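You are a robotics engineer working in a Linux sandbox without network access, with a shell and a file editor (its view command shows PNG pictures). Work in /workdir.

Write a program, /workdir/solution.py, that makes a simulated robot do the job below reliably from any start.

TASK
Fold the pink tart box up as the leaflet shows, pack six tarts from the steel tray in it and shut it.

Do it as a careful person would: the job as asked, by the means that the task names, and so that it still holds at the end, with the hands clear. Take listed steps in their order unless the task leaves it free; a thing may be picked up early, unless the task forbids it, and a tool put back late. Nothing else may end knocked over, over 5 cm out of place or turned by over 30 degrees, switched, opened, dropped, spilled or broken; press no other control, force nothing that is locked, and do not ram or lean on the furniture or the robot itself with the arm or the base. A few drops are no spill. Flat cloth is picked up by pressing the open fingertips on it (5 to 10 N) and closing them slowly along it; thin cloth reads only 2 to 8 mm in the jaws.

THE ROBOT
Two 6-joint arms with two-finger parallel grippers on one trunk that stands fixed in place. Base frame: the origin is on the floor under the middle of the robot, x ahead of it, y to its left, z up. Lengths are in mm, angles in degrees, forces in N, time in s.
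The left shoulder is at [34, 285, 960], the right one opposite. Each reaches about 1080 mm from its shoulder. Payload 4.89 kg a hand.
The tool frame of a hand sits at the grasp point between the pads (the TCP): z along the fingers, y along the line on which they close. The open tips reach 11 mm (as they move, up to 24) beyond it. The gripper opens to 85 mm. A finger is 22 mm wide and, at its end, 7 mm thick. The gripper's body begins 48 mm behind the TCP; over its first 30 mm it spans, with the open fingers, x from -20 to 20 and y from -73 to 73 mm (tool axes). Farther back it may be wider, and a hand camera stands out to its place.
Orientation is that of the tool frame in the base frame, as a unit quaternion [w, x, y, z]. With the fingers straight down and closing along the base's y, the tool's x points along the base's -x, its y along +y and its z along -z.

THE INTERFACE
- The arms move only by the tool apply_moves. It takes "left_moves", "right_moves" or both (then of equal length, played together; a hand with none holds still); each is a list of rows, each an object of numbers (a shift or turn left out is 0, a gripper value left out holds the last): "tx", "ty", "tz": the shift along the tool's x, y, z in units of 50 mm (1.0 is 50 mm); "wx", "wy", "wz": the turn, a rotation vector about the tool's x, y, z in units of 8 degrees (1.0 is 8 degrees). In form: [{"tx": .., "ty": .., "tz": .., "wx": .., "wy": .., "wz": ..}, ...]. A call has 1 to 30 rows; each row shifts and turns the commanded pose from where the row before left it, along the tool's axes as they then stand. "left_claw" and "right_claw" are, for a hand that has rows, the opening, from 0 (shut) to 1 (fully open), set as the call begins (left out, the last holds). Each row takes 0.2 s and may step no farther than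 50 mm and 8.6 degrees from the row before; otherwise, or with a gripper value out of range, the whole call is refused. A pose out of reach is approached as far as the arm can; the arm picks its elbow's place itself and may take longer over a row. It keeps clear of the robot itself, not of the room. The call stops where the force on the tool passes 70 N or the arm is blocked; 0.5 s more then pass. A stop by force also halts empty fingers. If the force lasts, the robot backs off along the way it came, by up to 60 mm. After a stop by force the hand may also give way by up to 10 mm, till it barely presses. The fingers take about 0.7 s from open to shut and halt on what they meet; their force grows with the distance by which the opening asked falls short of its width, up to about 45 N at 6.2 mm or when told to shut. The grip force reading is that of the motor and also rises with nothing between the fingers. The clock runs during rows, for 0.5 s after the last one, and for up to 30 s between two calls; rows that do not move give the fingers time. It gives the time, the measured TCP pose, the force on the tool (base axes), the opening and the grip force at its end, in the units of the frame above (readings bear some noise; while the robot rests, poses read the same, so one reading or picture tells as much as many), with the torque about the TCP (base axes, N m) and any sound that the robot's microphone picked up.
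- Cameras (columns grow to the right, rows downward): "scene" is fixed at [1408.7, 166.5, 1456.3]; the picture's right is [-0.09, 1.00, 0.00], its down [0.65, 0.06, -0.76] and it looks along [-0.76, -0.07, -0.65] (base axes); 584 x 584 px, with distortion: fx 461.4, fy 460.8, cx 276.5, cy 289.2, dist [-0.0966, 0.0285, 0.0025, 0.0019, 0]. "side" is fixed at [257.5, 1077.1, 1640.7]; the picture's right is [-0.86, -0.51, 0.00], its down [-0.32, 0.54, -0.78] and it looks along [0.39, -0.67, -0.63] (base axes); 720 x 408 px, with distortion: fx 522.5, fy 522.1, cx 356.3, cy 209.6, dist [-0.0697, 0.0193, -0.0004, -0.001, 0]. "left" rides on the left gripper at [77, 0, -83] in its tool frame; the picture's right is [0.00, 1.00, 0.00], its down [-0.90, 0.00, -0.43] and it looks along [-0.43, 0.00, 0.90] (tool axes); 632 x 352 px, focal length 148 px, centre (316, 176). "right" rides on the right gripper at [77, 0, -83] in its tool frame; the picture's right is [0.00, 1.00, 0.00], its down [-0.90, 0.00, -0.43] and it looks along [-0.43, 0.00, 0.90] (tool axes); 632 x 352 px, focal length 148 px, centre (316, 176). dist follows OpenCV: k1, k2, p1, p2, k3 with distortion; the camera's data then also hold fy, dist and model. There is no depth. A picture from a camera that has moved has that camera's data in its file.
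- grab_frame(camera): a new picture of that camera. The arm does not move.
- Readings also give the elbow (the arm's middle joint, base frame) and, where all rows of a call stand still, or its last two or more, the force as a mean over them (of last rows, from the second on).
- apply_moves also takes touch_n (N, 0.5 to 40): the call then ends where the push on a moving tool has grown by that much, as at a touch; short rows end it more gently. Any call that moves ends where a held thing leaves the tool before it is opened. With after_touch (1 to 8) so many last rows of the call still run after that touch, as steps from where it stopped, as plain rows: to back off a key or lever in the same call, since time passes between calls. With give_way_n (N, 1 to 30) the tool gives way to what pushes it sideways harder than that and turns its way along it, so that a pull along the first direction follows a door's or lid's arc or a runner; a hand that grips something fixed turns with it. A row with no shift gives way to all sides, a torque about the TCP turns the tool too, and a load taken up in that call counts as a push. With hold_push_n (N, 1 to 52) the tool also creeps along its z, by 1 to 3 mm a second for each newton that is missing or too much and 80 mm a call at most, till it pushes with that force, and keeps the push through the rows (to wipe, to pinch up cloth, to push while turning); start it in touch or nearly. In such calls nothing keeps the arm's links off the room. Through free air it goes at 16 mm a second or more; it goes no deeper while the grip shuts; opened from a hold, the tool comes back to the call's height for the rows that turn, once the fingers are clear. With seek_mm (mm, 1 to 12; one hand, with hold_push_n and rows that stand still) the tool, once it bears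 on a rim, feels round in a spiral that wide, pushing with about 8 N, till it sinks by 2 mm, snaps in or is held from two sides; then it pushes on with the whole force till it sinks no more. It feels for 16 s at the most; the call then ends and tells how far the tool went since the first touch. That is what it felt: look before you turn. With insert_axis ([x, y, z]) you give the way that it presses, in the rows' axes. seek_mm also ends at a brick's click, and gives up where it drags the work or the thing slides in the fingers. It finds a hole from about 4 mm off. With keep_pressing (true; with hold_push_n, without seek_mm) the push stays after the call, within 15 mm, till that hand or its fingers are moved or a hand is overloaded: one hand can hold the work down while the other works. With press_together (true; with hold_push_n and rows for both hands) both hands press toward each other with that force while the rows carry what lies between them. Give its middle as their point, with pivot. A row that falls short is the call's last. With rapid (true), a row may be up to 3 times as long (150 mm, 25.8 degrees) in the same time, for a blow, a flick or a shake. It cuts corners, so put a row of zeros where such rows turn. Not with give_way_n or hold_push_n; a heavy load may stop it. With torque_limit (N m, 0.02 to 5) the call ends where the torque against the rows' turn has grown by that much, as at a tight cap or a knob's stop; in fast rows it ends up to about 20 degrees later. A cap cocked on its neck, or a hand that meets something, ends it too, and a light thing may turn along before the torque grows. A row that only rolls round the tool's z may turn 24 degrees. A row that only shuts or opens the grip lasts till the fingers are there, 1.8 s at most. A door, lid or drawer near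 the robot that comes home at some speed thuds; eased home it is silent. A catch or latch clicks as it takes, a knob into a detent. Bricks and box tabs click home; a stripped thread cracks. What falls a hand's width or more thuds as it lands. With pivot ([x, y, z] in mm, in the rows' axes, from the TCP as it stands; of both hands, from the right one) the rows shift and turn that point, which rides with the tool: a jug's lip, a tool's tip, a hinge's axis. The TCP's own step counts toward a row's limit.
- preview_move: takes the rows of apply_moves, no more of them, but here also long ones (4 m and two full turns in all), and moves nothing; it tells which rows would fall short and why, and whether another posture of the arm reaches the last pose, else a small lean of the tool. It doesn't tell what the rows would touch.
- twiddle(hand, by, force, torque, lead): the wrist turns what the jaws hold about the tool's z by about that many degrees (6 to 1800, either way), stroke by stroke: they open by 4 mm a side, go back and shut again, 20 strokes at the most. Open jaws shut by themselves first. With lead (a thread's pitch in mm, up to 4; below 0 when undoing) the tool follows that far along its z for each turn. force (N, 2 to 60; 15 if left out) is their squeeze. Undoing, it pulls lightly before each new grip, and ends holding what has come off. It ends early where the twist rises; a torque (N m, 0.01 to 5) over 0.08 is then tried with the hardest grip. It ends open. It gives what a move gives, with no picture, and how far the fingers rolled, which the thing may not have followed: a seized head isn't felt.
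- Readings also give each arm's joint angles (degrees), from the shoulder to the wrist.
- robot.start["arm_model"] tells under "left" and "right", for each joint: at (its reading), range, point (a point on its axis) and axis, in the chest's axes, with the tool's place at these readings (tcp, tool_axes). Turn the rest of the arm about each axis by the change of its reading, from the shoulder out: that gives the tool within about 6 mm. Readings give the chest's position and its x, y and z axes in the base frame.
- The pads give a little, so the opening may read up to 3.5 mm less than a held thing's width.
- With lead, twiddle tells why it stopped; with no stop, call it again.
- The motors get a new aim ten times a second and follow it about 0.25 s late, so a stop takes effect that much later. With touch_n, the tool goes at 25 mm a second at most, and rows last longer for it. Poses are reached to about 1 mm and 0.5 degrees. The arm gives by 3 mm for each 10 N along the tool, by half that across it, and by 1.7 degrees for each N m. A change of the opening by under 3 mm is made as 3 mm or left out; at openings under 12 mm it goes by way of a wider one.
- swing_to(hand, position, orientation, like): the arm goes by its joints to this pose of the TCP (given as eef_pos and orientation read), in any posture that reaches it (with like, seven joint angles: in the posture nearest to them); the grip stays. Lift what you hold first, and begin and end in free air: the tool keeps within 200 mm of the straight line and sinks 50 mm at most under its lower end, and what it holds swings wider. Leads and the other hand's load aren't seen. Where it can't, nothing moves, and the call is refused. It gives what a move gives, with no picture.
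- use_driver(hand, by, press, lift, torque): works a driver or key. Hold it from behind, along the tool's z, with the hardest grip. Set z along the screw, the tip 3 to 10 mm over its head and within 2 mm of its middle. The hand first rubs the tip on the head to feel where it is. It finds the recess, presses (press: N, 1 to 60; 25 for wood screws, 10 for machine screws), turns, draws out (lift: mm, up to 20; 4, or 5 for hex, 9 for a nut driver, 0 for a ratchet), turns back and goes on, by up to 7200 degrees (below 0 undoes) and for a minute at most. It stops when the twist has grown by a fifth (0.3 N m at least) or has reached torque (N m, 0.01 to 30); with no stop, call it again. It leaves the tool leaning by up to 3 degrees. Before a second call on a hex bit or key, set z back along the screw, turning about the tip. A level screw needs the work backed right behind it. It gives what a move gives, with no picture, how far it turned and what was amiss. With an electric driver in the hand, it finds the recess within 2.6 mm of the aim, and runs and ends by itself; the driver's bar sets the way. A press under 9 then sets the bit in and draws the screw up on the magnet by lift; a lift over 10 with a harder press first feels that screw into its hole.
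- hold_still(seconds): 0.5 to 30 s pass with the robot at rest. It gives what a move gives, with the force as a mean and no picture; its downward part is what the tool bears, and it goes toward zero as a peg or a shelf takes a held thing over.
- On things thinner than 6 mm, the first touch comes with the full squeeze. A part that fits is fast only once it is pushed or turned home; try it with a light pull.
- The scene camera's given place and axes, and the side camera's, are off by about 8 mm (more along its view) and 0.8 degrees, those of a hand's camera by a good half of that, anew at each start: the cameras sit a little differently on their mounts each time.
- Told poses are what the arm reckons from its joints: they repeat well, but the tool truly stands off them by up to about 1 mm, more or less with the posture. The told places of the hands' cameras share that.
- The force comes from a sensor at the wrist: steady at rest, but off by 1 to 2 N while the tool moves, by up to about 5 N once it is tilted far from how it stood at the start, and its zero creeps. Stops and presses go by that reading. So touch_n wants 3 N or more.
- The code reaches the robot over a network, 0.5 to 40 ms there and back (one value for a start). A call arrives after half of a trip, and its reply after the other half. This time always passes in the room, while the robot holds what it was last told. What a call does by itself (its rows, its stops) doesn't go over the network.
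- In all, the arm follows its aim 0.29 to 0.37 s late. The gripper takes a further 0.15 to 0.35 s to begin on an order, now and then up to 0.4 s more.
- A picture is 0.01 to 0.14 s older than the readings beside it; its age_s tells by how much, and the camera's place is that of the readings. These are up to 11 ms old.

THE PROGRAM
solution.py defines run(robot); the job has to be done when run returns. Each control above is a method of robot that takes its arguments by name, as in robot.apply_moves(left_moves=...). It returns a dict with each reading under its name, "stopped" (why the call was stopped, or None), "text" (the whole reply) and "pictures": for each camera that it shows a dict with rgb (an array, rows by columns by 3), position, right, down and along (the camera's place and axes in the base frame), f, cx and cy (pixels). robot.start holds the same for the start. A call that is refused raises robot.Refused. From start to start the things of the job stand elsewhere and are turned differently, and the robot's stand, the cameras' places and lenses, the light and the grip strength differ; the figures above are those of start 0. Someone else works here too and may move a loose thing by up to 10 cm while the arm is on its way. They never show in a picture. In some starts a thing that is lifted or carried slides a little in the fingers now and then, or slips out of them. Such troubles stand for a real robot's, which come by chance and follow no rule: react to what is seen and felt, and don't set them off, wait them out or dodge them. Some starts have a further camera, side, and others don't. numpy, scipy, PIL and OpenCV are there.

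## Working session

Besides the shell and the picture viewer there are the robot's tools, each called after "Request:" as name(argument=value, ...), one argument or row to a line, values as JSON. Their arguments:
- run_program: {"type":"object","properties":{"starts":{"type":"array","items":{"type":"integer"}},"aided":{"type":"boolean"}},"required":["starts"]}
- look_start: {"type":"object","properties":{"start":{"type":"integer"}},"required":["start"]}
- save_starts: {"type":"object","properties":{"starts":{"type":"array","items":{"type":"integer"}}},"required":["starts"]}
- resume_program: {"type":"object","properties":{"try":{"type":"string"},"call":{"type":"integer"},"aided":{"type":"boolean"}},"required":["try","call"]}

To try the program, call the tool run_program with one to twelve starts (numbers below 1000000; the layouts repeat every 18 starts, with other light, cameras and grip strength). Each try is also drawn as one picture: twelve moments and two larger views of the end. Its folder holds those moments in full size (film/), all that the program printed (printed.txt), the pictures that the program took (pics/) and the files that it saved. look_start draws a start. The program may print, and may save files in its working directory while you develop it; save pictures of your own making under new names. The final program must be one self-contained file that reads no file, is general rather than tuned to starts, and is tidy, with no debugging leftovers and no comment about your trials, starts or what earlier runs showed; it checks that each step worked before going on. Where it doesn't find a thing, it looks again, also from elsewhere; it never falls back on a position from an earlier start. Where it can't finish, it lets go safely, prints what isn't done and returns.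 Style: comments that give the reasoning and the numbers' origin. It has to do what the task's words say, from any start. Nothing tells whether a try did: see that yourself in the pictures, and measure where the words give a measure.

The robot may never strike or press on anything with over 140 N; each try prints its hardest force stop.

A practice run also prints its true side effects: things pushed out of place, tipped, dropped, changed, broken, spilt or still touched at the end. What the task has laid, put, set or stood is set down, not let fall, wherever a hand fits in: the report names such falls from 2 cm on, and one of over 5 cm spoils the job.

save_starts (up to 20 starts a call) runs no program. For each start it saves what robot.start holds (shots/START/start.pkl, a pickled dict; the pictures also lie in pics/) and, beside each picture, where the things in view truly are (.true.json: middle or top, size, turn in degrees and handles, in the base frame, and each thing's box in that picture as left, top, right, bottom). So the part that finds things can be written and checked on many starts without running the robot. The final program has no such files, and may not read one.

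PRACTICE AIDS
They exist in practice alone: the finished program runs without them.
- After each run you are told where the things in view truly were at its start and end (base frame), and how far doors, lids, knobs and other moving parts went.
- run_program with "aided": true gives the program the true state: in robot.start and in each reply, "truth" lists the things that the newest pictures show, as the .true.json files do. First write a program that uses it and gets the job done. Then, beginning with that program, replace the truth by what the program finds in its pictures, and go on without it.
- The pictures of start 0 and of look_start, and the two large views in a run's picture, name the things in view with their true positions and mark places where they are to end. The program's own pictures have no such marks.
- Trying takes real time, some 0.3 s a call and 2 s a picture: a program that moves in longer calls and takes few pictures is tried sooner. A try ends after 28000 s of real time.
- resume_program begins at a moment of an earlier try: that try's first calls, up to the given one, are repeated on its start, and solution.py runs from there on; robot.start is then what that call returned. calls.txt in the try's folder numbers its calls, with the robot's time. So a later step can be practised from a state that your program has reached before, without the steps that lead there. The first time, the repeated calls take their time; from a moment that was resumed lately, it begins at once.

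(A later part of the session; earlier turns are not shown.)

```bash
cd /workdir && sed -n 420,880p solution.py
```

```text
# ---------------------------------------------------------------------------------- moving

OPEN = 85.0                         # the jaws' full opening
STIFFNESS = 2.6                     # N per mm that a pressing tool stays behind its commanded pose


def tilted(yaw=0, lean=0, pull=0):
    """Tool axes: fingers down, turned by yaw, their tips then swung to +y (lean) and +x (pull)."""
    return rot('y', -pull) @ rot('x', lean) @ rot('z', yaw) @ DOWN


def fingertip(width=0, x=0, y=0):
    """A point level with the fingertips, in tool axes; they reach less far as the jaws open."""
    return np.array([x, y, np.interp(width, [21, 42, 64, OPEN], [24, 22.2, 17.7, 11])])


def lowest_corner(axes):
    """The corner or edge of the shut fingertips, 22 by 14 mm, that comes down first."""
    return fingertip(0, *-np.sign(axes[2, :2].round(3)) * (11, 7))


class Arms:
    """Takes the hands through poses, each a pair of TCP and tool axes in the base frame."""

    def __init__(self, robot):
        self.robot, self.now, self.aim, self.clicks = robot, robot.start, {}, 0
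        self.shoulders = {hand: np.add(robot.start['chest position'], robot.start['arm_model'][hand]['point'][0])
                          for hand in HANDS}
        self.sync(*HANDS)

    def pose(self, hand):
        w, *xyz = self.now[f'{hand}_orientation']
        return np.array(self.now[f'{hand}_eef_pos'], float), Rotation.from_quat([*xyz, w]).as_matrix()

    def force(self, hand):
        return np.array(self.now[f'{hand}_contact_force'], float)

    def width(self, hand):
        return self.now[f'{hand}_gripper_width']

    def lean_needed(self, hand, point, axes, about):
        """By how much the tool has to turn about an axis, wrist towards the robot, to reach a point."""
        beside = 133 if hand == 'left' else -133
        for lean in range(45):
            # From the arm's model: the wrist lies 266 mm behind the tips, 133 mm beside the arm's
            # plane and 100 mm from the end of two links that stretch to 817 mm, less 14 to spare.
            along = rot(about, lean) @ axes[:, 2]
            wrist = point - 266 * along - self.shoulders[hand]
            heading = np.arctan2(wrist[1], wrist[0]) + np.arcsin(beside / np.hypot(*wrist[:2]))
            normal = np.array([-np.sin(heading), np.cos(heading), 0])
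            if np.linalg.norm(wrist + beside * normal - 100 * unit(np.cross(along, normal))) < 803:
                break
        return lean

    def within_reach(self, hand, point, axes):
        """The axes, leaning back towards the shoulder as far as it takes to reach a point."""
        about = unit(np.cross(point - self.shoulders[hand], UP))
        return rot(about, self.lean_needed(hand, point, axes, about)) @ axes

    def sync(self, *hands):
        """Rows go on from the commanded pose: in free air or after a stop, that is the measured one."""
        self.aim.update({hand: self.pose(hand) for hand in hands})

    def call(self, control, **arguments):
        self.now = {**self.now, **getattr(self.robot, control)(**arguments)}
        self.clicks += sum(line.count('click') for line in self.now['text'].splitlines() if 'heard' in line)

    def divide(self, paths, step):
        """The paths cut into equally many steps that a row may take: step mm and 8 degrees at most."""
        poses = {hand: [self.aim[hand]] for hand in paths}
        for k in range(max(map(len, paths.values()))):
            legs = {}
            for hand, path in paths.items():
                (start, axes), (end, end_axes) = poses[hand][-1], path[min(k, len(path) - 1)]
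                legs[hand] = start, axes, end - start, Rotation.from_matrix(axes.T @ end_axes).as_rotvec()
            count = int(max(max(np.linalg.norm(shift) / step, np.degrees(np.linalg.norm(turn)) / 8)
                            for *_, shift, turn in legs.values()) - 1e-6) + 1
            for hand, (start, axes, shift, turn) in legs.items():
                poses[hand] += [(start + shift * t, axes @ Rotation.from_rotvec(turn * t).as_matrix())
                                for t in np.arange(1, count + 1) / count]
        return poses

    @staticmethod
    def row(start, end):
        """The step between two poses, in the interface's units of 50 mm and 8 degrees."""
        shift = start[1].T @ (end[0] - start[0]) / 50
        turn = Rotation.from_matrix(start[1].T @ end[1]).as_rotvec(degrees=True) / 8
        return dict(zip(('tx', 'ty', 'tz', 'wx', 'wy', 'wz'), np.r_[shift, turn].round(7).tolist()))

    def move(self, paths, step=40, claws=None, rest=0, on_loss=None, **options):
        """Move the hands along their paths together, and rest for some rows. False after a touch.

        A row takes 0.2 s, so step sets the speed; a call takes 30 rows at most.
        """
        options.update({f'{hand}_claw': width / OPEN for hand, width in (claws or {}).items()})
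        poses = self.divide(paths, step)
        poses = {hand: path + path[-1:] * rest for hand, path in poses.items()}
        for first in range(0, len(next(iter(poses.values()))) - 1, 30):
            part = {hand: path[first:first + 31] for hand, path in poses.items()}
            self.call('apply_moves', **options, **{
                f'{hand}_moves': list(map(self.row, path, path[1:])) for hand, path in part.items()})
            stop = self.now['stopped']
            if not stop:
                self.aim.update({hand: path[-1] for hand, path in part.items()})
                continue
            self.sync(*paths)
            if 'held thing' in stop:
                # Card that snaps over and soft pastry set this stop off too: on_loss checks by eye.
                if on_loss:
                    on_loss()
                row = first + int(re.search(r'row (\d+)', stop)[1])
                return self.move({hand: path[row:] for hand, path in poses.items()}, step, on_loss=on_loss, **options)
            if 'touch_n' in options:
                return False
            raise Trouble(f'an arm was {stop}')
        return True

    def go(self, hand, *path, claw=None, **options):
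        return self.move({hand: path}, claws={} if claw is None else {hand: claw}, **options)

    def grip(self, hand, width):
        """Set the opening and wait till it stands: on soft things the jaws hunt for a second or two."""
        self.go(hand, self.aim[hand], claw=width, rest=3)
        for _ in range(6):
            before = self.width(hand)
            self.call('hold_still', seconds=0.5)
            if abs(self.width(hand) - before) < 0.6 and abs(before - width) < 2.5:
                break

    def shifted(self, hand, shift):
        place, axes = self.aim[hand]
        return place + shift, axes

    def push(self, hand, direction, force, *path, **options):
        """Push along direction with a steady force, standing still or along a path."""
        axis = self.aim[hand][1].T @ direction
        self.go(hand, *path or [self.aim[hand]], hold_push_n=force, insert_axis=axis.tolist(), **options)
        self.sync(hand)
        self.aim[hand] = self.shifted(hand, -direction * (self.force(hand) @ direction) / STIFFNESS)

    def travel(self, goals, over, claws=None):
        """Go through free air, up to the height over, across and down, and check the arrival."""
        def reachable(hand, place, axes):
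            """A pose on the way, leaning back about the fingertips where the arm would be too short."""
            tip = place + axes @ fingertip()
            axes = self.within_reach(hand, tip, axes)
            return tip - axes @ fingertip(), axes

        self.sync(*goals)
        paths = {hand: [(np.r_[place[:2], max(place[2], over)], axes) for place, axes in (self.aim[hand], goal)]
                 + [goal] for hand, goal in goals.items()}
        self.move({hand: [reachable(hand, *pose) for pose in path[1:-1]] + path[-1:]
                   for hand, path in self.divide(paths, 40).items()}, claws=claws, rest=1)
        self.sync(*goals)
        for hand, (place, _) in goals.items():
            if np.linalg.norm(self.aim[hand][0] - place) > 6:
                raise Trouble(f'the {hand} hand cannot get to {place.round()}')

    def rise(self, *hands, by=60):
        """Ease off whatever the hands press on, straight up."""
        self.move({hand: [self.shifted(hand, [0, 0, by])] for hand in hands}, step=15)
        self.sync(*hands)


# ---------------------------------------------------------------------------------- the job

TABLE = 740.0                       # a table's usual height: a first guess for pictures to refine
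EDGE_X = -60.0                      # the table's edge in the box frame while it is folded: a hand's
                                    # width of the base overhangs, and its middle is well supported
TART, TART_TOP = 24.0, 16.5         # a tart's radius, and the level of its jam above its foot
TART_GRIP = 44                      # squeezes a tart with 1 N, three times its weight; the jaws may
                                    # overshoot by 3 mm as they close, and pastry breaks at 39
TRAY_FLOOR = 4.0                    # above the table
TRAY_RIM = 65.0                     # the tray reaches this far from a tart's middle at most
SIDES = ('near side', 'far side')
EARS = tuple(f'{name} {end} ear' for end in ('back', 'front') for name, _ in NEAR_FAR)
FRONT = ('front wall', 'wall top')
LID_FLAPS = ('near wing', 'far wing', 'flap')
BACK = ('back wall', 'lid')
# Places in the box, 54 mm or more apart, which lets the fingers in on a diagonal. Those come
# first that leave most room for a hand that leans back to reach far.
SLOTS = ((57, 33), (1, 33), (57, -21), (1, -21), (-55, 33), (-55, -21))


class Crease:
    """Poses for folding a panel: d runs from its crease to the side it folds to, z upward."""

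    def __init__(self, job, point, heading, length):
        self.job, self.point, self.turn, self.length = job, np.r_[point, 0.], rot('z', heading), length

    @property
    def inward(self):
        return self.job.box.axes @ self.turn[:, 0]

    def at(self, d, z, axes, offset, along=0):
        return self.job.at(self.point + self.turn @ [d, along, z], axes, offset)

    @staticmethod
    def face(angle, distance):
        """d and z of a point on the panel's outer face."""
        return (-distance * cosd(angle) - sind(angle) * CARD / 2,
                distance * sind(angle) + (1 - cosd(angle)) * CARD / 2)


class Job:
    def __init__(self, robot):
        self.robot, self.arms = robot, Arms(robot)
        self.mounts = None              # corrections of the cameras' told poses, once known
        self.box = Box([750, 100, TABLE], 0)    # the middle of the space to search, ahead of the robot
        self.edge = None                # the table's edge, as slope and offset of x(y)
        self.tarts = []                 # where tarts were seen outside the box
        self.filled = []                # the slots in which a tart has been set down
        self.pins = set()               # the hands that are holding the box down

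    # ------------------------------------------------------------------ poses

    def at(self, point, axes, offset=fingertip()):
        """The pose that puts a point of the tool on a point of the box frame."""
        return self.box.to_base(point - axes @ offset), self.box.axes @ axes

    def reaching(self, hand, point, *angles):
        """The axes of tilted(*angles), leaning back too if a point of the box frame is far."""
        return self.box.axes.T @ self.arms.within_reach(hand, self.box.to_base(point), self.box.axes @ tilted(*angles))

    def over(self, spot, z, axes):
        """The pose with the shut fingers' lowest corner z above a spot."""
        return self.at([*spot, z], axes, lowest_corner(axes))

    def lookout(self, hand, x, y, z, *angles):
        """A pose to look from, with the TCP at a point of the box frame."""
        return self.at([x, y, z], self.reaching(hand, [x, y, z - 24], *angles), np.zeros(3))

    def along_box(self, hand, y, z=135):
        """A lookout over the box's middle line, from where both sides stand out against the ground."""
        return self.lookout(hand, 0, y, z, -90 if hand == 'left' else 90)

    def travel(self, claws=None, **goals):
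        # 115 mm keeps the tips well above the walls.
        self.arms.travel(goals, self.box.origin[2] + 115, claws)

    # ------------------------------------------------------------------ looking

    def view(self, hand):
        self.arms.call('grab_frame', camera=hand)
        return View(hand, self.arms.now['pictures'][hand], self.mounts, self.arms.width(hand) > OPEN - 3)

    def views_from(self, **poses):
        self.travel(dict.fromkeys(poses, OPEN), **poses)
        return [self.view(hand) for hand in poses]

    def fit(self, box, views, creases=()):
        """Until the cameras are calibrated, their mounts and the table's height have to give too."""
        if self.mounts:
            return fit_box(box, views, creases)
        return fit_box(box, views, creases, {hand: np.zeros(6) for hand in HANDS}, (12, 6, 3, 2))

    def measure(self, views, creases=()):
        """Fit the box and the named creases to the views. Whether it was seen.

        Unless nearly all of its silhouette fits where it was, it is also searched for round there,
        as far as someone may have moved it; a place found so has to fit clearly better.
        """
        def fitted(box):
            box = self.fit(box, views)[0]
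            for name in creases:
                box = search_creases(box, views, [each for each in creases if each in (name, PANELS[name][0])])
            # An ear turned well in has no silhouette to fit.
            return self.fit(box, views, [each for each in creases if each not in EARS or box.angles[each] < 30])

        box, share = fitted(self.box)
        if share < 0.8:
            found = search_box(self.box, views, *[np.arange(-150, 151, 10)] * 2, np.arange(-40, 41, 5))
            box, share = max((box, share + 0.05), fitted(found), key=lambda fit: fit[1])
        if share > 0.65:                                # deep shade and glare can spoil a third of it
            self.box = box
        return self.box is box

    def survey(self, creases=()):
        """Look the box over from two places; again if it has moved, from higher up if it isn't seen."""
        higher = 0
        for _ in range(5):
            if self.box.angles['back wall'] > 15:       # a raised lid is in the left hand's way
                views = (self.views_from(right=self.lookout('right', -130, 0, 190 + higher, 0, 0, 40))
                         + self.views_from(right=self.along_box('right', -50 - higher / 2, 135 + higher)))
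            else:
                views = self.views_from(left=self.along_box('left', 85, 135 + higher),
                                        right=self.along_box('right', -75, 135 + higher))
            before = self.box
            found = self.measure(views, creases)
            if found and not higher and self.box.distance(before) < 20:
                return views
            higher = 0 if found else 90
        raise Trouble('the box is not to be seen')

    def inspect(self, y, creases):
        """Measure creases with the left camera while the right hand pins the box."""
        if not self.measure(self.views_from(left=self.along_box('left', y)), creases):
            raise Trouble('the box is not to be seen')

    def unmoved(self, *hands):
        """Whether these hands see the box within 10 mm of its place, so that no 20 mm shift fits better."""
        shifted = [self.box.moved(self.box.to_base(shift), self.box.yaw)
                   for shift in ((20, 0, 0), (-20, 0, 0), (0, 20, 0), (0, -20, 0))]
        return best_of(self.box, shifted, [self.view(hand) for hand in hands]) is self.box

    def confirm(self, *hands):
        if not self.unmoved(*hands):
            raise Trouble('the box has been moved')

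    def require(self, creases, least):
        for name in creases:
            if self.box.angles[name] < least:
                raise Trouble(f'the {name} stands at {self.box.angles[name]:.0f} degrees')

    def in_box(self, point):
        return (abs(self.box.from_base(point)[:2]) < (SIDE_X, WALL_Y)).all()

    def survey_tarts(self, wanted):
        """Look for tarts where they were last seen, then over the table to the right of the box."""
        level, y = self.box.origin[2], self.box.origin[1]
        places = [(np.polyval(self.edge, y) + ahead, y + aside, yaw) for ahead, aside, yaw in (
            (130, -340, 0), (220, -400, 50), (130, -240, -50), (150, -480, 0))]
        if self.tarts:
            places.insert(0, (*np.median(self.tarts, 0)[:2] + (30, 0), 0))
        found = []
        for x, y, yaw in places:
            place = np.array([x, y, level + 190])
            view, = self.views_from(right=(place, self.arms.within_reach('right', place - 24 * UP, tilted(yaw))))
            found += [tart for tart in find_tarts(view, np.array([x, y, level + TRAY_FLOOR + TART_TOP]), 300)
                      if not self.in_box(tart) and all(apart(tart, other) > 40 for other in found)]
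            if len(found) >= wanted:
                break
        self.tarts = found[:wanted]

    # ------------------------------------------------------------------ holding the box

    def pin(self, hand, spot, force=40):
        """Hold the card down with the shut fingers, which lean away from the other hand; that one watches.

        The friction of that force has to outdo the other hand's 14 N push on an edge.
        """
        other, side = ('left', 1) if hand == 'right' else ('right', -1)
        axes = self.reaching(hand, [*spot, 90], 0, 45 * side)
        self.travel({hand: 0, other: OPEN}, **{hand: self.over(spot, 62, axes),
                                               other: self.along_box(other, spot[1] + 80 * side)})
        self.confirm(other)
        if not self.arms.go(hand, self.over(spot, 7, axes), touch_n=8):
            raise Trouble('something is in the way of the finger')
        self.pins.add(hand)
        self.arms.push(hand, -UP, force, rest=3, keep_pressing=True)
        self.confirm(other)

    def unpin(self):
        if self.pins:
            self.arms.rise(*self.pins)
            self.pins.clear()

    def let_go(self):
        """Free the box, lift the hands off it, a pinning one last, and give them room to turn."""
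        arms, free = self.arms, [hand for hand in HANDS if hand not in self.pins]
        arms.move({hand: [arms.aim[hand]] for hand in free}, rest=4,
                  claws={hand: min(OPEN, arms.width(hand) + 14) for hand in free})
        for hand in free:
            arms.rise(hand, by=np.clip(self.box.origin[2] + 170 - arms.aim[hand][0][2], 0, 90))
        self.unpin()
        if apart(arms.aim['left'][0], arms.aim['right'][0]) < 200:
            arms.move({hand: [arms.shifted(hand, [0, y, 30])] for hand, y in zip(HANDS, (50, -50))})

    def drag(self, origin, yaw):
        """Slide the blank with two fingers; they slip by a tenth, so they go that much further."""
        arms, flat, deeper = self.arms, self.box.angles['near side'] < 15, dict.fromkeys(HANDS, 0)
        spots = {'left': (0, 200), 'right': (-15, -100) if flat else (0, 10)}   # far apart, on flat card
        axes = {hand: self.reaching(hand, [*spots[hand], 90], 0, lean) for hand, lean in zip(HANDS, (-25, 25))}

        def poses(z):
            return {hand: self.over(spots[hand], z - deeper[hand], axes[hand]) for hand in HANDS}

        def sink(z, **options):
            return arms.move({hand: [pose] for hand, pose in poses(z).items()}, **options)

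        self.travel(dict.fromkeys(HANDS, 0), **poses(62))
        idle = {hand: arms.force(hand)[2] for hand in HANDS}
        self.confirm(*HANDS)
        if not sink(18, touch_n=8) or sink(-12, step=5, touch_n=5):
            raise Trouble('the fingers do not come down on the card')
        level = min(self.box.from_base(place + turned @ lowest_corner(axes[hand]))[2]
                    for hand, (place, turned) in arms.aim.items())
        self.confirm(*HANDS)
        # The finger with the longer way has to turn the card against the other's friction too,
        # so it presses harder: 18 N against as little as 10 N.
        start, goal, path = self.box, self.box.moved(origin, yaw), []
        ways = np.array([apart(start.to_base([*spot, 0]), goal.to_base([*spot, 0])) for spot in spots.values()])
        sink(level - 5, rest=3)
        for hand, force in zip(HANDS, 10 + 8 * ways / ways.max()):
            deeper[hand] = 5 + (force + idle[hand] - arms.force(hand)[2]) / STIFFNESS
        for share in np.linspace(0, 1.1, 12):
            self.box = start.moved(start.origin + share * (origin - start.origin),
                                   start.yaw + share * (yaw - start.yaw))
            path.append(poses(level))
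        self.box = goal
        arms.move({hand: [each[hand] for each in path] for hand in HANDS}, step=8)
        arms.rise(*HANDS)

    def edge_at(self, y):
        """Where the table's edge passes y in the box frame."""
        x, y, _ = self.box.to_base([0, y, 0])
        return np.polyval(self.edge, y) - x

    def place_at_edge(self, inside, outline, y):
        """A place square to the table's edge, from y on to the left, where outline clears the tray."""
        slope, offset = self.edge
        box = self.box.moved([offset + slope * y + inside, y, self.box.origin[2]], -np.degrees(np.arctan(slope)))
        gaps = [np.linalg.norm(np.maximum(abs(box.from_base(tart)[:2]) - corner, 0))
                for tart in self.tarts for corner in outline]
        if min(gaps, default=np.inf) < TRAY_RIM + 15 and y < 400:
            return self.place_at_edge(inside, outline, y + 10)
        return box.origin, box.yaw

    def bring_to_edge(self):
        """Lay the blank along the table's edge, overhanging, where both arms reach all of it."""
        # The corners next to the tray: of the finished wall, or of the ears and the flat inner wall.
        outline = [(SIDE_X, 100)] if self.box.angles['inner wall'] else [(154, 133), (100, 188)]
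        for _ in range(6):
            # With the base at y = 130 the left hand reaches every crease, and the right one the lid.
            origin, _ = self.place_at_edge(-EDGE_X, outline, 130)
            if max(abs(self.edge_at(y) - EDGE_X) for y in (-200, 290)) < 12 and abs(origin - self.box.origin)[1] < 45:
                return
            # The tray must not be in the way, wherever it is by now.
            self.survey_tarts(len(SLOTS))
            self.drag(*self.place_at_edge(-EDGE_X, outline, 130))
            self.survey()
        raise Trouble("the blank does not slide to the table's edge")

    # ------------------------------------------------------------------ getting ready

    def find_things(self):
        """Find the blank, the table's edge and the tray, at first in the pictures of the start."""
        views = [View(hand, self.robot.start['pictures'][hand], None) for hand in HANDS]
        for place in ([600, 150, 330], [600, 350, 280], [650, 0, 280], None):
            found = search_box(self.box, views, np.arange(-300, 301, 16), np.arange(-400, 401, 16),
                               np.arange(-60, 61, 6))
            found, share = self.fit(found, views)
            if share > 0.7:
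                break
            if place is None:
                raise Trouble('the blank is not to be seen')
            views = self.views_from(left=(place + TABLE * UP, DOWN))
        self.box, self.edge = found, find_table_edge(views, found)
        self.tarts = find_tarts(views[-1], found.origin + (0, -350, TRAY_FLOOR + TART_TOP), 300)

    def get_ready(self):
        """Correct both cameras' mounts on the blank; views from all round tell tilt from shift."""
        self.bring_to_edge()
        self.travel(right=self.lookout('right', -30, -280, 200))
        views = [self.views_from(left=self.lookout('left', *pose))[0] for pose in (
            (0, 120, 170, -70), (20, 60, 130, 0, -35), (20, 60, 190), (20, 0, 170, 70))]
        self.travel(left=self.lookout('left', 0, 300, 200))
        views += [self.views_from(right=self.lookout('right', *pose))[0] for pose in (
            (0, -40, 170, -70), (0, -30, 190), (20, 0, 130, 0, 35), (-20, -60, 170, 70))]
```

```bash
cd /workdir && sed -n 880,1330p solution.py
```

```text
            (0, -40, 170, -70), (0, -30, 190), (20, 0, 130, 0, 35), (-20, -60, 170, 70))]
        mounts = {hand: np.zeros(6) for hand in HANDS}
        box, share = fit_box(self.box, views, (), mounts, (12, 6, 3, 2))
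        if share < 0.9:
            raise Trouble('the views of the blank do not agree')
        self.box, self.mounts, self.edge = box, mounts, find_table_edge(views, box)

    # ------------------------------------------------------------------ folding

    def lift_edge(self, crease, axes, front):
        """Lift a panel off the table by friction on its cut edge.

        Both fingertips stand on the table, one pushing at the edge with 14 N. The hand rolls to
        raise that finger and with it the edge, then swivels so that the edge passes to the other
        finger, well above its tip; that one carries it up along its arc.
        """
        arms, length, inward = self.arms, crease.length, crease.inward
        first = fingertip(30, front, -2 * front)        # outer corner of the first finger

        def pose(d, z, roll, swivel, along=22):
            turn = crease.turn @ rot('x', roll) @ rot('z', swivel) @ crease.turn.T
            return crease.at(d, z, turn @ axes, first, along)

        self.travel({'left': 30}, left=pose(-length - 6, 20, 0, -3))
        arms.go('left', pose(-length - 6, 5, 0, -3))
        arms.go('left', pose(-length - 6, -5, 0, -3), step=2, touch_n=3)
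        arms.go('left', arms.shifted('left', 5 * inward - 0.5 * UP), step=6)
        arms.push('left', inward, 14, rest=1, keep_pressing=True)
        place, turned = arms.aim['left']
        d, along, z = (self.box.from_base(place + turned @ first) - crease.point) @ crease.turn
        span = 44                                       # from corner to corner of the two fingers
        path = [pose(d, z + span * sind(roll) + 0.15 * roll, roll, -3, along) for roll in (1, 2, 3.5, 5, 7)]
        z += span * sind(7) + 1
        path += [pose(d - max(0, span * sind(swivel)), z, 7, swivel, along) for swivel in (-1, 1, 3)]
        d -= span * sind(3)
        path += [pose(d + length * (cosd(7) - cosd(angle)), z + length * (sind(angle) - sind(7)), 7, 3, along)
                 for angle in (9, 12, 15, 18, 22, 26, 30, 34, 38)]
        arms.push('left', inward, 14, *path)

    def fold_panel(self, name, crease, peak, hold=2):
        """Fold a panel with the left hand's finger edges: card keeps a good half of its fold."""
        # The camera stays on the robot's side, so on the far side it goes ahead of the fingers.
        far = crease.turn[0, 0] < -0.5
        axes, front = (DOWN, 11) if far else (crease.turn @ DOWN, -11)
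        length, angle = crease.length, self.box.angles[name]

        def pose(d, z):
            return crease.at(d, z, axes, fingertip(30, front))

        if angle < 15:
            self.lift_edge(crease, axes, front)
            path = []
        else:
            self.travel({'left': 30}, left=pose(-length - 8, 20))
            path = [pose(-length - 8, 4)] + [
                pose(3 - length * cosd(step), max(4, length * sind(step) - 12)) for step in range(15, 50, 8)]
        # Past 45 degrees the finger presses on the face, 9 mm from the edge, and follows that spot's
        # arc so that it need not slide. For a full fold it ends by pressing the panel on the table.
        reach = length - 9
        arc = [pose(*crease.face(step, reach)) for step in (90, 110, 130, 145, 158) if step < peak]
        path += [pose(-0.62 * length, 0.61 * length), pose(-0.38 * length, 0.72 * length), *arc]
        path += [pose(reach, 7.5), pose(reach, 1)] if peak == 180 else [pose(*crease.face(peak, reach))]
        self.arms.go('left', *path, step=13, rest=hold)
        self.arms.go('left', *arc[::-1], pose(-12, length + 2), pose(-12, 100), step=22)

    def fold_until(self, name, crease, peak, least, y):
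        """Fold a panel, and again if it springs back too far: the longer a fold is held, the more stays."""
        for hold in (6 if peak == 180 else 2, 25, 60):
            if self.box.angles[name] >= least:
                return
            self.fold_panel(name, crease, peak, hold)
            ears = [ear for ear in EARS if PANELS[ear][0] == name]
            self.box.angles.update({name: peak / 2}, **dict.fromkeys(ears, -40))    # the floor bends ears back
            self.inspect(y, [name, *ears[:1]])
        self.require([name], least)

    def fold_sides(self):
        """Picture 2. Sides that stay under 85 degrees would trap the inner wall later."""
        self.bring_to_edge()
        self.pin('right', (0, -50))
        for name, sx in NEAR_FAR:
            self.fold_until(f'{name} side', Crease(self, (sx * SIDE_X, 30), 90 + 90 * sx, SIDE), 180, 85, 30)

    def fold_ear(self, sx, sy):
        """Turn an ear in with one finger and pinch it against its side, which the other one backs.

        The fingers stay upright and low, or the side would give instead of the ear's crease.
        """
        def pose(x, y, z=16):
            return self.at([sx * x, sy * y, z], tilted(-90))

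        go = self.arms.go
        # From behind the ear, which the floor has bent outwards, round the arc of its outer face.
        self.travel({'left': 0}, left=pose(152, 88, 70))
        go('left', pose(152, 88), pose(140, 102), pose(124, 114), pose(108, 117), step=25)
        # The jaws open, so that one finger takes the ear on inwards and the other passes outside.
        go('left', *[pose(105, 117)] * 3, pose(100, 100), pose(96, 84), pose(86, 60), pose(84, 46), claw=44, step=9)
        # A pinch to 13 mm folds the ear to 165 degrees, from where it springs back to square.
        go('left', pose(91, 44), claw=26, rest=1)
        go('left', pose(97, 44), claw=13, rest=2)
        go('left', pose(97, 44, 40), pose(97, 44, 100), step=25)

    def fold_ears(self):
        """Picture 3. The pinning finger moves out of the way of the front ears."""
        for end, sy, spot in (('back', 1, (0, -50)), ('front', -1, (0, -112))):
            if end == 'front' or not self.pins:
                self.unpin()
                self.bring_to_edge()
                self.pin('right', spot, 35)
            for name, sx in NEAR_FAR[::-sy]:
                if self.box.angles[f'{name} {end} ear'] < 30:
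                    self.fold_ear(sx, sy)
                    self.box.angles[f'{name} {end} ear'] = 90
        self.unpin()
        self.survey(SIDES + EARS)
        self.require(EARS, 30)          # from there a rising wall takes an ear with it

    def scoop(self, hand, crease, top):
        """Slip a leaning finger under a panel's overhanging end; its path up to the angle top.

        The panel's edge rides on the finger, which follows the edge's arc so that nothing has to
        slide, until the two lie flat on each other at 45 degrees. Then the tip pushes on the face.
        """
        side = 1 if hand == 'right' else -1
        axes, offset, length = tilted(0, 45 * side), fingertip(0, 0, 7 * side), crease.length

        # The hand, 40 mm wide, dips below the table's top, so it has to stay beside the table.
        x = min(self.edge_at(crease.point[1] - side * (length + beyond)) for beyond in (0, 110)) - 25

        def pose(d, z):
            return crease.at(d, z, axes, offset, -side * x)

        self.travel({hand: 0}, **{hand: pose(-length - 45, 25)})
        if not self.arms.go(hand, pose(-length - 45, -11), pose(-length - 10, -11), touch_n=8):
            raise Trouble("the finger does not pass the table's edge")
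        # The tip reaches 15 mm under the edge, which at 45 degrees is 10.6 mm in and down.
        return [pose(*np.add(crease.face(angle, length), (10.6, -10.6))) for angle in range(0, 45, 9)] + [
            pose(*crease.face(angle, length - 15)) for angle in (*range(45, top, 10), top)]

    def crease_wall_top(self):
        """Break the two creases of the wall's top while the table backs them: the ears don't."""
        self.bring_to_edge()
        self.pin('left', (0, -84))
        crease = Crease(self, (0, -LID_Y), 90, TOP + INNER)

        def pose(angle):
            return crease.at(*crease.face(angle, 40), tilted(0, 45), fingertip(0, 0, 7), 15)

        # The finger moves to the middle, clear of the ear, before it goes over.
        self.arms.go('right', *self.scoop('right', crease, 55), *map(pose, (55, 75, 95, 115, 130, 140)),
                     step=12, rest=2)
        self.arms.go('right', *map(pose, (120, 100, 80, 60)), self.at([-15, -200, 40], tilted(0, 45)), step=20)
        self.unpin()
        self.box.angles.update({'front wall': 0, 'wall top': 67})       # half of the fold stays
        self.survey(['wall top'])
        self.require(['wall top'], 50)

    def roll_front_wall(self):
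        """Pictures 4 to 6: raise the front wall, roll the inner wall over the ears, lock it."""
        arms = self.arms
        self.bring_to_edge()
        self.pin('left', (0, 40))

        def outer(y, z, lean, width):
            """The inner face of the finger that stays outside the box, at its tip."""
            return self.at([0, y, z], tilted(0, lean), fingertip(width, 0, -width / 2))

        def astride(z):
            return self.at([0, FRONT_Y, z], tilted())

        arms.go('right', *self.scoop('right', Crease(self, (0, -WALL_Y), 90, WALL + 2), 65),
                outer(-97, 35, 62, 0), outer(-84, 42, 62, 0), step=10)
        # One finger holds the wall while the other opens over the inner wall and bears it down.
        arms.go('right', outer(-88, 36, 62, 22), claw=22, rest=1)
        arms.go('right', outer(-81, 42, 62, 44), claw=44, rest=2)
        # Folding and friction change the force by up to 12 N or so; 20 N mean a jam.
        rolled = arms.go('right', *(outer(-78, z, lean, 44) for z, lean in (
            (43, 50), (43, 35), (43, 20), (42, 8), (39, 0))), step=10, touch_n=20)
        for _ in range(3):
            if not (rolled and arms.go('right', outer(-78, 37, 0, 32), outer(-78, 7, 0, 32),
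                                       claw=32, step=8, touch_n=20)):
                raise Trouble('the inner wall has caught on something')
            # A low pinch drives the tabs over the floor to their slots; each clicks as it drops in.
            arms.go('right', outer(-78, 7, 0, 24), claw=24, rest=2)
            arms.go('right', astride(7), claw=16, step=5, rest=3)
            arms.go('right', astride(7), claw=0, rest=5)
            home = 5 < arms.width('right') < 10.5       # wall, ear and inner wall lie flat on each other
            arms.go('right', *[astride(7)] * 4, astride(70), claw=32, step=20)
            if home and arms.clicks >= 2:
                break
        if not home:
            raise Trouble('the inner wall is not home')
        # A light press on the wall's top seats the tabs in their slots.
        arms.go('right', astride(58), claw=0, rest=3)
        arms.push('right', -UP, 12, rest=3)
        arms.rise('right')
        self.unpin()
        self.box.angles.update(dict.fromkeys([*SIDES, *FRONT, 'inner wall'], 90))
        self.survey(['front wall'])
        self.require(['front wall'], 80)
        self.box.angles['front wall'] = 90

    def crease_lid(self):
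        """The folds of picture 8, made while the table backs the lid.

        The wings must pass inside the sides. The flap must stay short of square: its spring
        against the front wall is what keeps the lid down.
        """
        self.bring_to_edge()
        self.pin('right', (0, 147))
        for name, sx in NEAR_FAR:
            self.fold_until(f'{name} wing', Crease(self, (sx * LID_X, 225), 90 + 90 * sx, WING), 180, 85, 230)
        self.fold_until('flap', Crease(self, (0, FLAP_Y), -90, FLAP), 135, 58, 230)
        self.unpin()

    def raise_lid(self):
        """Picture 7: stand the back wall and the lid up; then set the box wholly on the table."""
        arms = self.arms
        self.bring_to_edge()

        def astride(z):
            return self.at([-20, FRONT_Y, z], rot('y', -lean) @ DOWN)

        # The right hand holds the box by its front wall, which is 8 mm thick.
        lean = arms.lean_needed('right', self.box.to_base([-20, FRONT_Y, 90]), DOWN, (0, -1, 0))
        self.travel({'right': 26, 'left': 0}, right=astride(95), left=self.at([-85, 320, 100], tilted(0, -45)))
        self.confirm('right')
        arms.go('right', astride(65))
        if not arms.go('right', astride(25), touch_n=6):
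            raise Trouble('the fingers do not get astride the front wall')
        arms.go('right', astride(25), claw=0, rest=4)
        if not 4 < arms.width('right') < 11:
            raise Trouble('the fingers have missed the front wall')
        path = self.scoop('left', Crease(self, (0, WALL_Y), -90, WALL + LID), 98)
        arms.go('left', *path, step=18, rest=5)
        arms.go('left', *path[:2:-1], self.at([-85, 360, 90], tilted(0, -45)), step=25)
        self.box = self.box.moved(*self.place_at_edge(SIDE_X + 8, [(SIDE_X, WALL_Y + 10)], 60))
        if not arms.go('right', astride(25), touch_n=8):
            raise Trouble('something is in the way of the box')
        arms.go('right', *[astride(25)] * 3, astride(100), claw=26)
        self.box.angles['back wall'] = 36               # it springs back until the lid is tucked in
        self.survey(BACK)
        self.require(['back wall'], 22)

    # ------------------------------------------------------------------ packing

    def free_yaw(self, tart, others):
        """The turn of the jaws, near the diagonal, that keeps them clear of walls and other tarts."""
        def clearance(yaw):
            def corners(*spreads):
                return [self.box.from_base(tart) + rot('z', yaw) @ (x, side * spread, 0)
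                        for x in (-11, 0, 11) for side in (-1, 1) for spread in spreads]

            # Beside a tart the fingers take up 30 to 43 mm to each side, at the height of the walls 48.
            inside = [min(SIDE_X - 1 - abs(x), y - FRONT_Y - 4, WALL_Y - y) for x, y, _ in corners(48)]
            gaps = inside if self.in_box(tart) else [-8 - gap for gap in inside]
            return min(gaps + [apart(corner, self.box.from_base(other)) - TART
                               for corner in corners(30, 43) for other in others])

        return max(range(-45, 91, 15), key=lambda yaw: min(clearance(yaw), 3) - abs(yaw - 45) / 100)

    def carry(self, tart, others, slot):
        """Take a tart by its rim and set it down in a slot.

        It goes no higher than it has to, in case it slips: 28 mm over the other tarts, which are
        20 mm high, and 60 mm over the wall. The jaws pass it with 4 mm to spare on each side.
        """
        arms, box, yaw = self.arms, self.box, self.free_yaw(tart, others)
        target = box.to_base([*slot, CARD + 1])
        # The tart stays level only if the hand keeps one lean, about its closing line.
        lean = max(arms.lean_needed('right', point + 90 * UP, axes, -axes[:, 1]) for point, axes in (
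            (tart, box.axes @ tilted(yaw)), (target, box.axes @ tilted(45))))

        def pose(foot, z, yaw=45):
            """The jaws round a tart whose foot is z above a point, their lowest corner 6 mm higher."""
            axes = box.axes @ tilted(yaw) @ rot('y', -lean)
            return foot + (z + 6 + 11 * sind(lean)) * UP - axes @ fingertip(TART_GRIP), axes

        def seen(point, span):
            tarts = find_tarts(self.view('right'), point, span)
            return min(tarts, key=lambda other: apart(other, point), default=None)

        def felt():
            """Whether the jaws squeeze something: the mean of a few noisy readings is 0.1 N if they don't."""
            forces = []
            for _ in range(4):
                arms.call('hold_still', seconds=0.5)
                forces.append(arms.now['right_gripper_force'])
            return np.mean(forces) > 0.25

        def slid():
            """How far the tart has slid in the jaws. It is gone if it is neither seen nor felt there."""
            place, axes = arms.pose('right')
            top = place + axes @ fingertip(TART_GRIP) + (TART_TOP - 6 - 11 * sind(lean)) * UP
            held = seen(top, 11)
            if held is None and not felt():
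                raise Trouble('the tart has slipped out of the fingers')
            return np.zeros(3) if held is None else held - top

        def bear(*path, **options):
            return arms.go('right', *path, on_loss=slid, **options)

        def set_down(foot, yaw=45):
            arms.go('right', pose(foot, 0, yaw), step=8)
            arms.go('right', *[pose(foot, 0, yaw)] * 3, pose(foot, 27, yaw), pose(foot, 72, yaw), claw=52, step=25)

        self.travel({'right': 56}, right=pose(tart - TART_TOP * UP, 52, yaw))
        tart = seen(tart, 25)
        if tart is None:
            raise Trouble('the tart is no longer there')
        foot = tart - TART_TOP * UP
        arms.go('right', pose(foot, 25, yaw))
        if not arms.go('right', pose(foot, 0, yaw), touch_n=4):
            raise Trouble('the fingers have met something beside the tart')
        arms.grip('right', TART_GRIP)
        bear(pose(foot, 26, yaw), step=13)
        slid()
        middle = box.to_base([0, -25, CARD])
        if not self.in_box(tart):
            gate = box.to_base([0, -112, CARD])
            z = 28 if box.from_base(tart)[1] < -112 else 60     # from beside the box, over its walls
            bear(pose(foot, z, yaw), pose(gate, z), pose(gate, 60), pose(middle, 60), step=30)
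            if not self.unmoved('right'):
                bear(pose(foot, 60, yaw), pose(foot, 26, yaw), step=30)
                set_down(foot, yaw)
                raise Trouble('the box has been moved')
        bear(pose(target, 27), step=20)
        target = target - slid()
        bear(pose(target, 24))
        set_down(target)

    def survey_packed(self):
        """The tarts in the box; from a second place too if one that was set down doesn't show."""
        packed = []
        for y, z in ((-50, 135), (-15, 175)):
            views = self.views_from(right=self.along_box('right', y, z))
            if not self.measure(views):
                raise Trouble('the box is not to be seen')
            packed += [tart for tart in find_tarts(views[0], self.box.to_base([0, 0, CARD + 1 + TART_TOP]), 125)
                       if self.in_box(tart) and all(apart(tart, other) > 40 for other in packed)]
            if len(packed) >= len(self.filled):
                break
        return packed

    def pack(self, count):
        """Fill so many slots. A tart that has fallen or slid into the box is set down properly first."""
        for _ in range(len(SLOTS)):
            packed = self.survey_packed()
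            spots = [self.box.from_base(tart) for tart in packed]
            # Within 6 mm of its slot a tart leaves room for its neighbours and the lid's wings and flap.
            self.filled = [slot for slot in self.filled if any(apart(slot, spot) < 6 for spot in spots)]
            strays = [k for k, spot in enumerate(spots) if all(apart(slot, spot) >= 6 for slot in self.filled)]
            if strays:
                tart, spot = packed.pop(strays[0]), spots.pop(strays[0])
                slots = sorted(SLOTS, key=lambda slot: apart(slot, spot))
            elif len(packed) >= count:
                return
            else:
                self.survey_tarts(len(SLOTS) - len(packed))
                if not self.tarts:
                    raise Trouble('no tart is to be seen')
                tart, slots = max(self.tarts, key=lambda tart: apart(tart, self.arms.shoulders['right'])), SLOTS
            free = [slot for slot in slots if all(apart(slot, spot) > 2 * TART - 2 for spot in spots)]
            if not free:
                raise Trouble('no place in the box is free')
            self.carry(tart, [other for other in packed + self.tarts if apart(other, tart) > TART], free[0])
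            self.filled.append(free[0])
        raise Trouble('the tarts do not stay in their places')

    def shut(self):
        """Picture 9: the left hand swings the lid over, the right one steadies the box and tucks."""
        arms = self.arms

        def on_lid(angle, distance=118):
            """The left fingertip on the lid's outside; the back wall comes home first."""
            wall = np.interp(angle, [0, 60, 100, 150, 180], [0, 60, 88, 89, 90])
            return self.at([0, WALL_Y + WALL * cosd(wall) + distance * cosd(angle) + sind(angle),
                            1 + WALL * sind(wall) + distance * sind(angle) - cosd(angle)],
                           tilted(0, -45), fingertip(0, 0, -7))

        def ahead(y, z):
            """The right fingertip, on the box's middle line."""
            return self.at([0, y, z], tilted(0, 40), fingertip(0, 0, 7))

        self.travel(dict.fromkeys(HANDS, 0), left=self.at([0, 310, 70], tilted(0, -45)), right=ahead(-100, 62))
        self.confirm('right')
        # The right finger stands at the front wall, or the light box would slide away from the push.
        arms.move({'left': [on_lid(16)], 'right': [ahead(-92, 35), ahead(-78, 35)]})
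        arms.go('left', *map(on_lid, range(25, 101, 10)), step=15)
        # The finger slides down the lid to leave room for the other hand.
        arms.go('left', *map(on_lid, range(105, 156, 10), (118, 110, 98, 86, 76, 70)), step=10)
        # At 155 degrees the flap hangs out over the front wall. The right finger bends it in
        # behind the wall and goes down with it until it is caught there.
        arms.go('right', ahead(-100, 45), ahead(-100, 84), ahead(-80, 86), step=15)
        arms.go('right', ahead(-72, 83), ahead(-65, 79), ahead(-59, 77), step=4)
        arms.move({'left': [on_lid(161, 70), on_lid(166, 70)], 'right': [ahead(-61, 66), ahead(-63, 66)]}, step=4)
        arms.go('right', ahead(-85, 70), ahead(-120, 100), step=10)
        arms.go('left', on_lid(178, 70), step=3, touch_n=25)
        arms.push('left', -UP, 12, rest=3)
        arms.rise('left', by=110)
        self.box.angles.update({'back wall': 90, 'lid': 90, 'flap': 90})
        self.travel(left=self.at([0, 360, 170], tilted(0, -45)))
        self.survey(BACK)
        self.require(BACK, 82)
        arms.rise('right')


# Each step: what it does, its method, and the creases to measure afresh after it has gone wrong.
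STEPS = (('find the blank', Job.find_things, None),
         ("bring the blank to the table's edge", Job.get_ready, ()),
         ('fold the sides up', Job.fold_sides, SIDES + EARS),
         ('fold the ears in', Job.fold_ears, SIDES + EARS),
         ("crease the front wall's top", Job.crease_wall_top, FRONT),
         ('roll the front wall over the ears and lock it', Job.roll_front_wall, FRONT),
         ("fold the lid's wings and flap", Job.crease_lid, LID_FLAPS),
         ('raise the back wall', Job.raise_lid, BACK),
         *((f'pack tart {count}', functools.partial(Job.pack, count=count), ()) for count in range(1, len(SLOTS) + 1)),
         ('shut the lid', Job.shut, BACK))


def attempt(job, step, creases, tries=5):
    """Do a step; after a mishap let go, look again and repeat it. Whether it got done."""
    for number in range(tries):
        try:
            if number and creases is not None:
                job.survey(creases)
            step(job)
            return True
        except (Trouble, job.robot.Refused) as trouble:
            print(f'Trouble: {trouble}.')
            try:
                job.let_go()
            except (Trouble, job.robot.Refused):
                break
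    return False


def run(robot):
    job = Job(robot)
    for number, (_, step, creases) in enumerate(STEPS):
        if not attempt(job, step, creases):
            print('Not done: ' + '; '.join(what for what, *_ in STEPS[number:]) + '.')
            return
    print('The box is folded, packed with six tarts and shut.')
```

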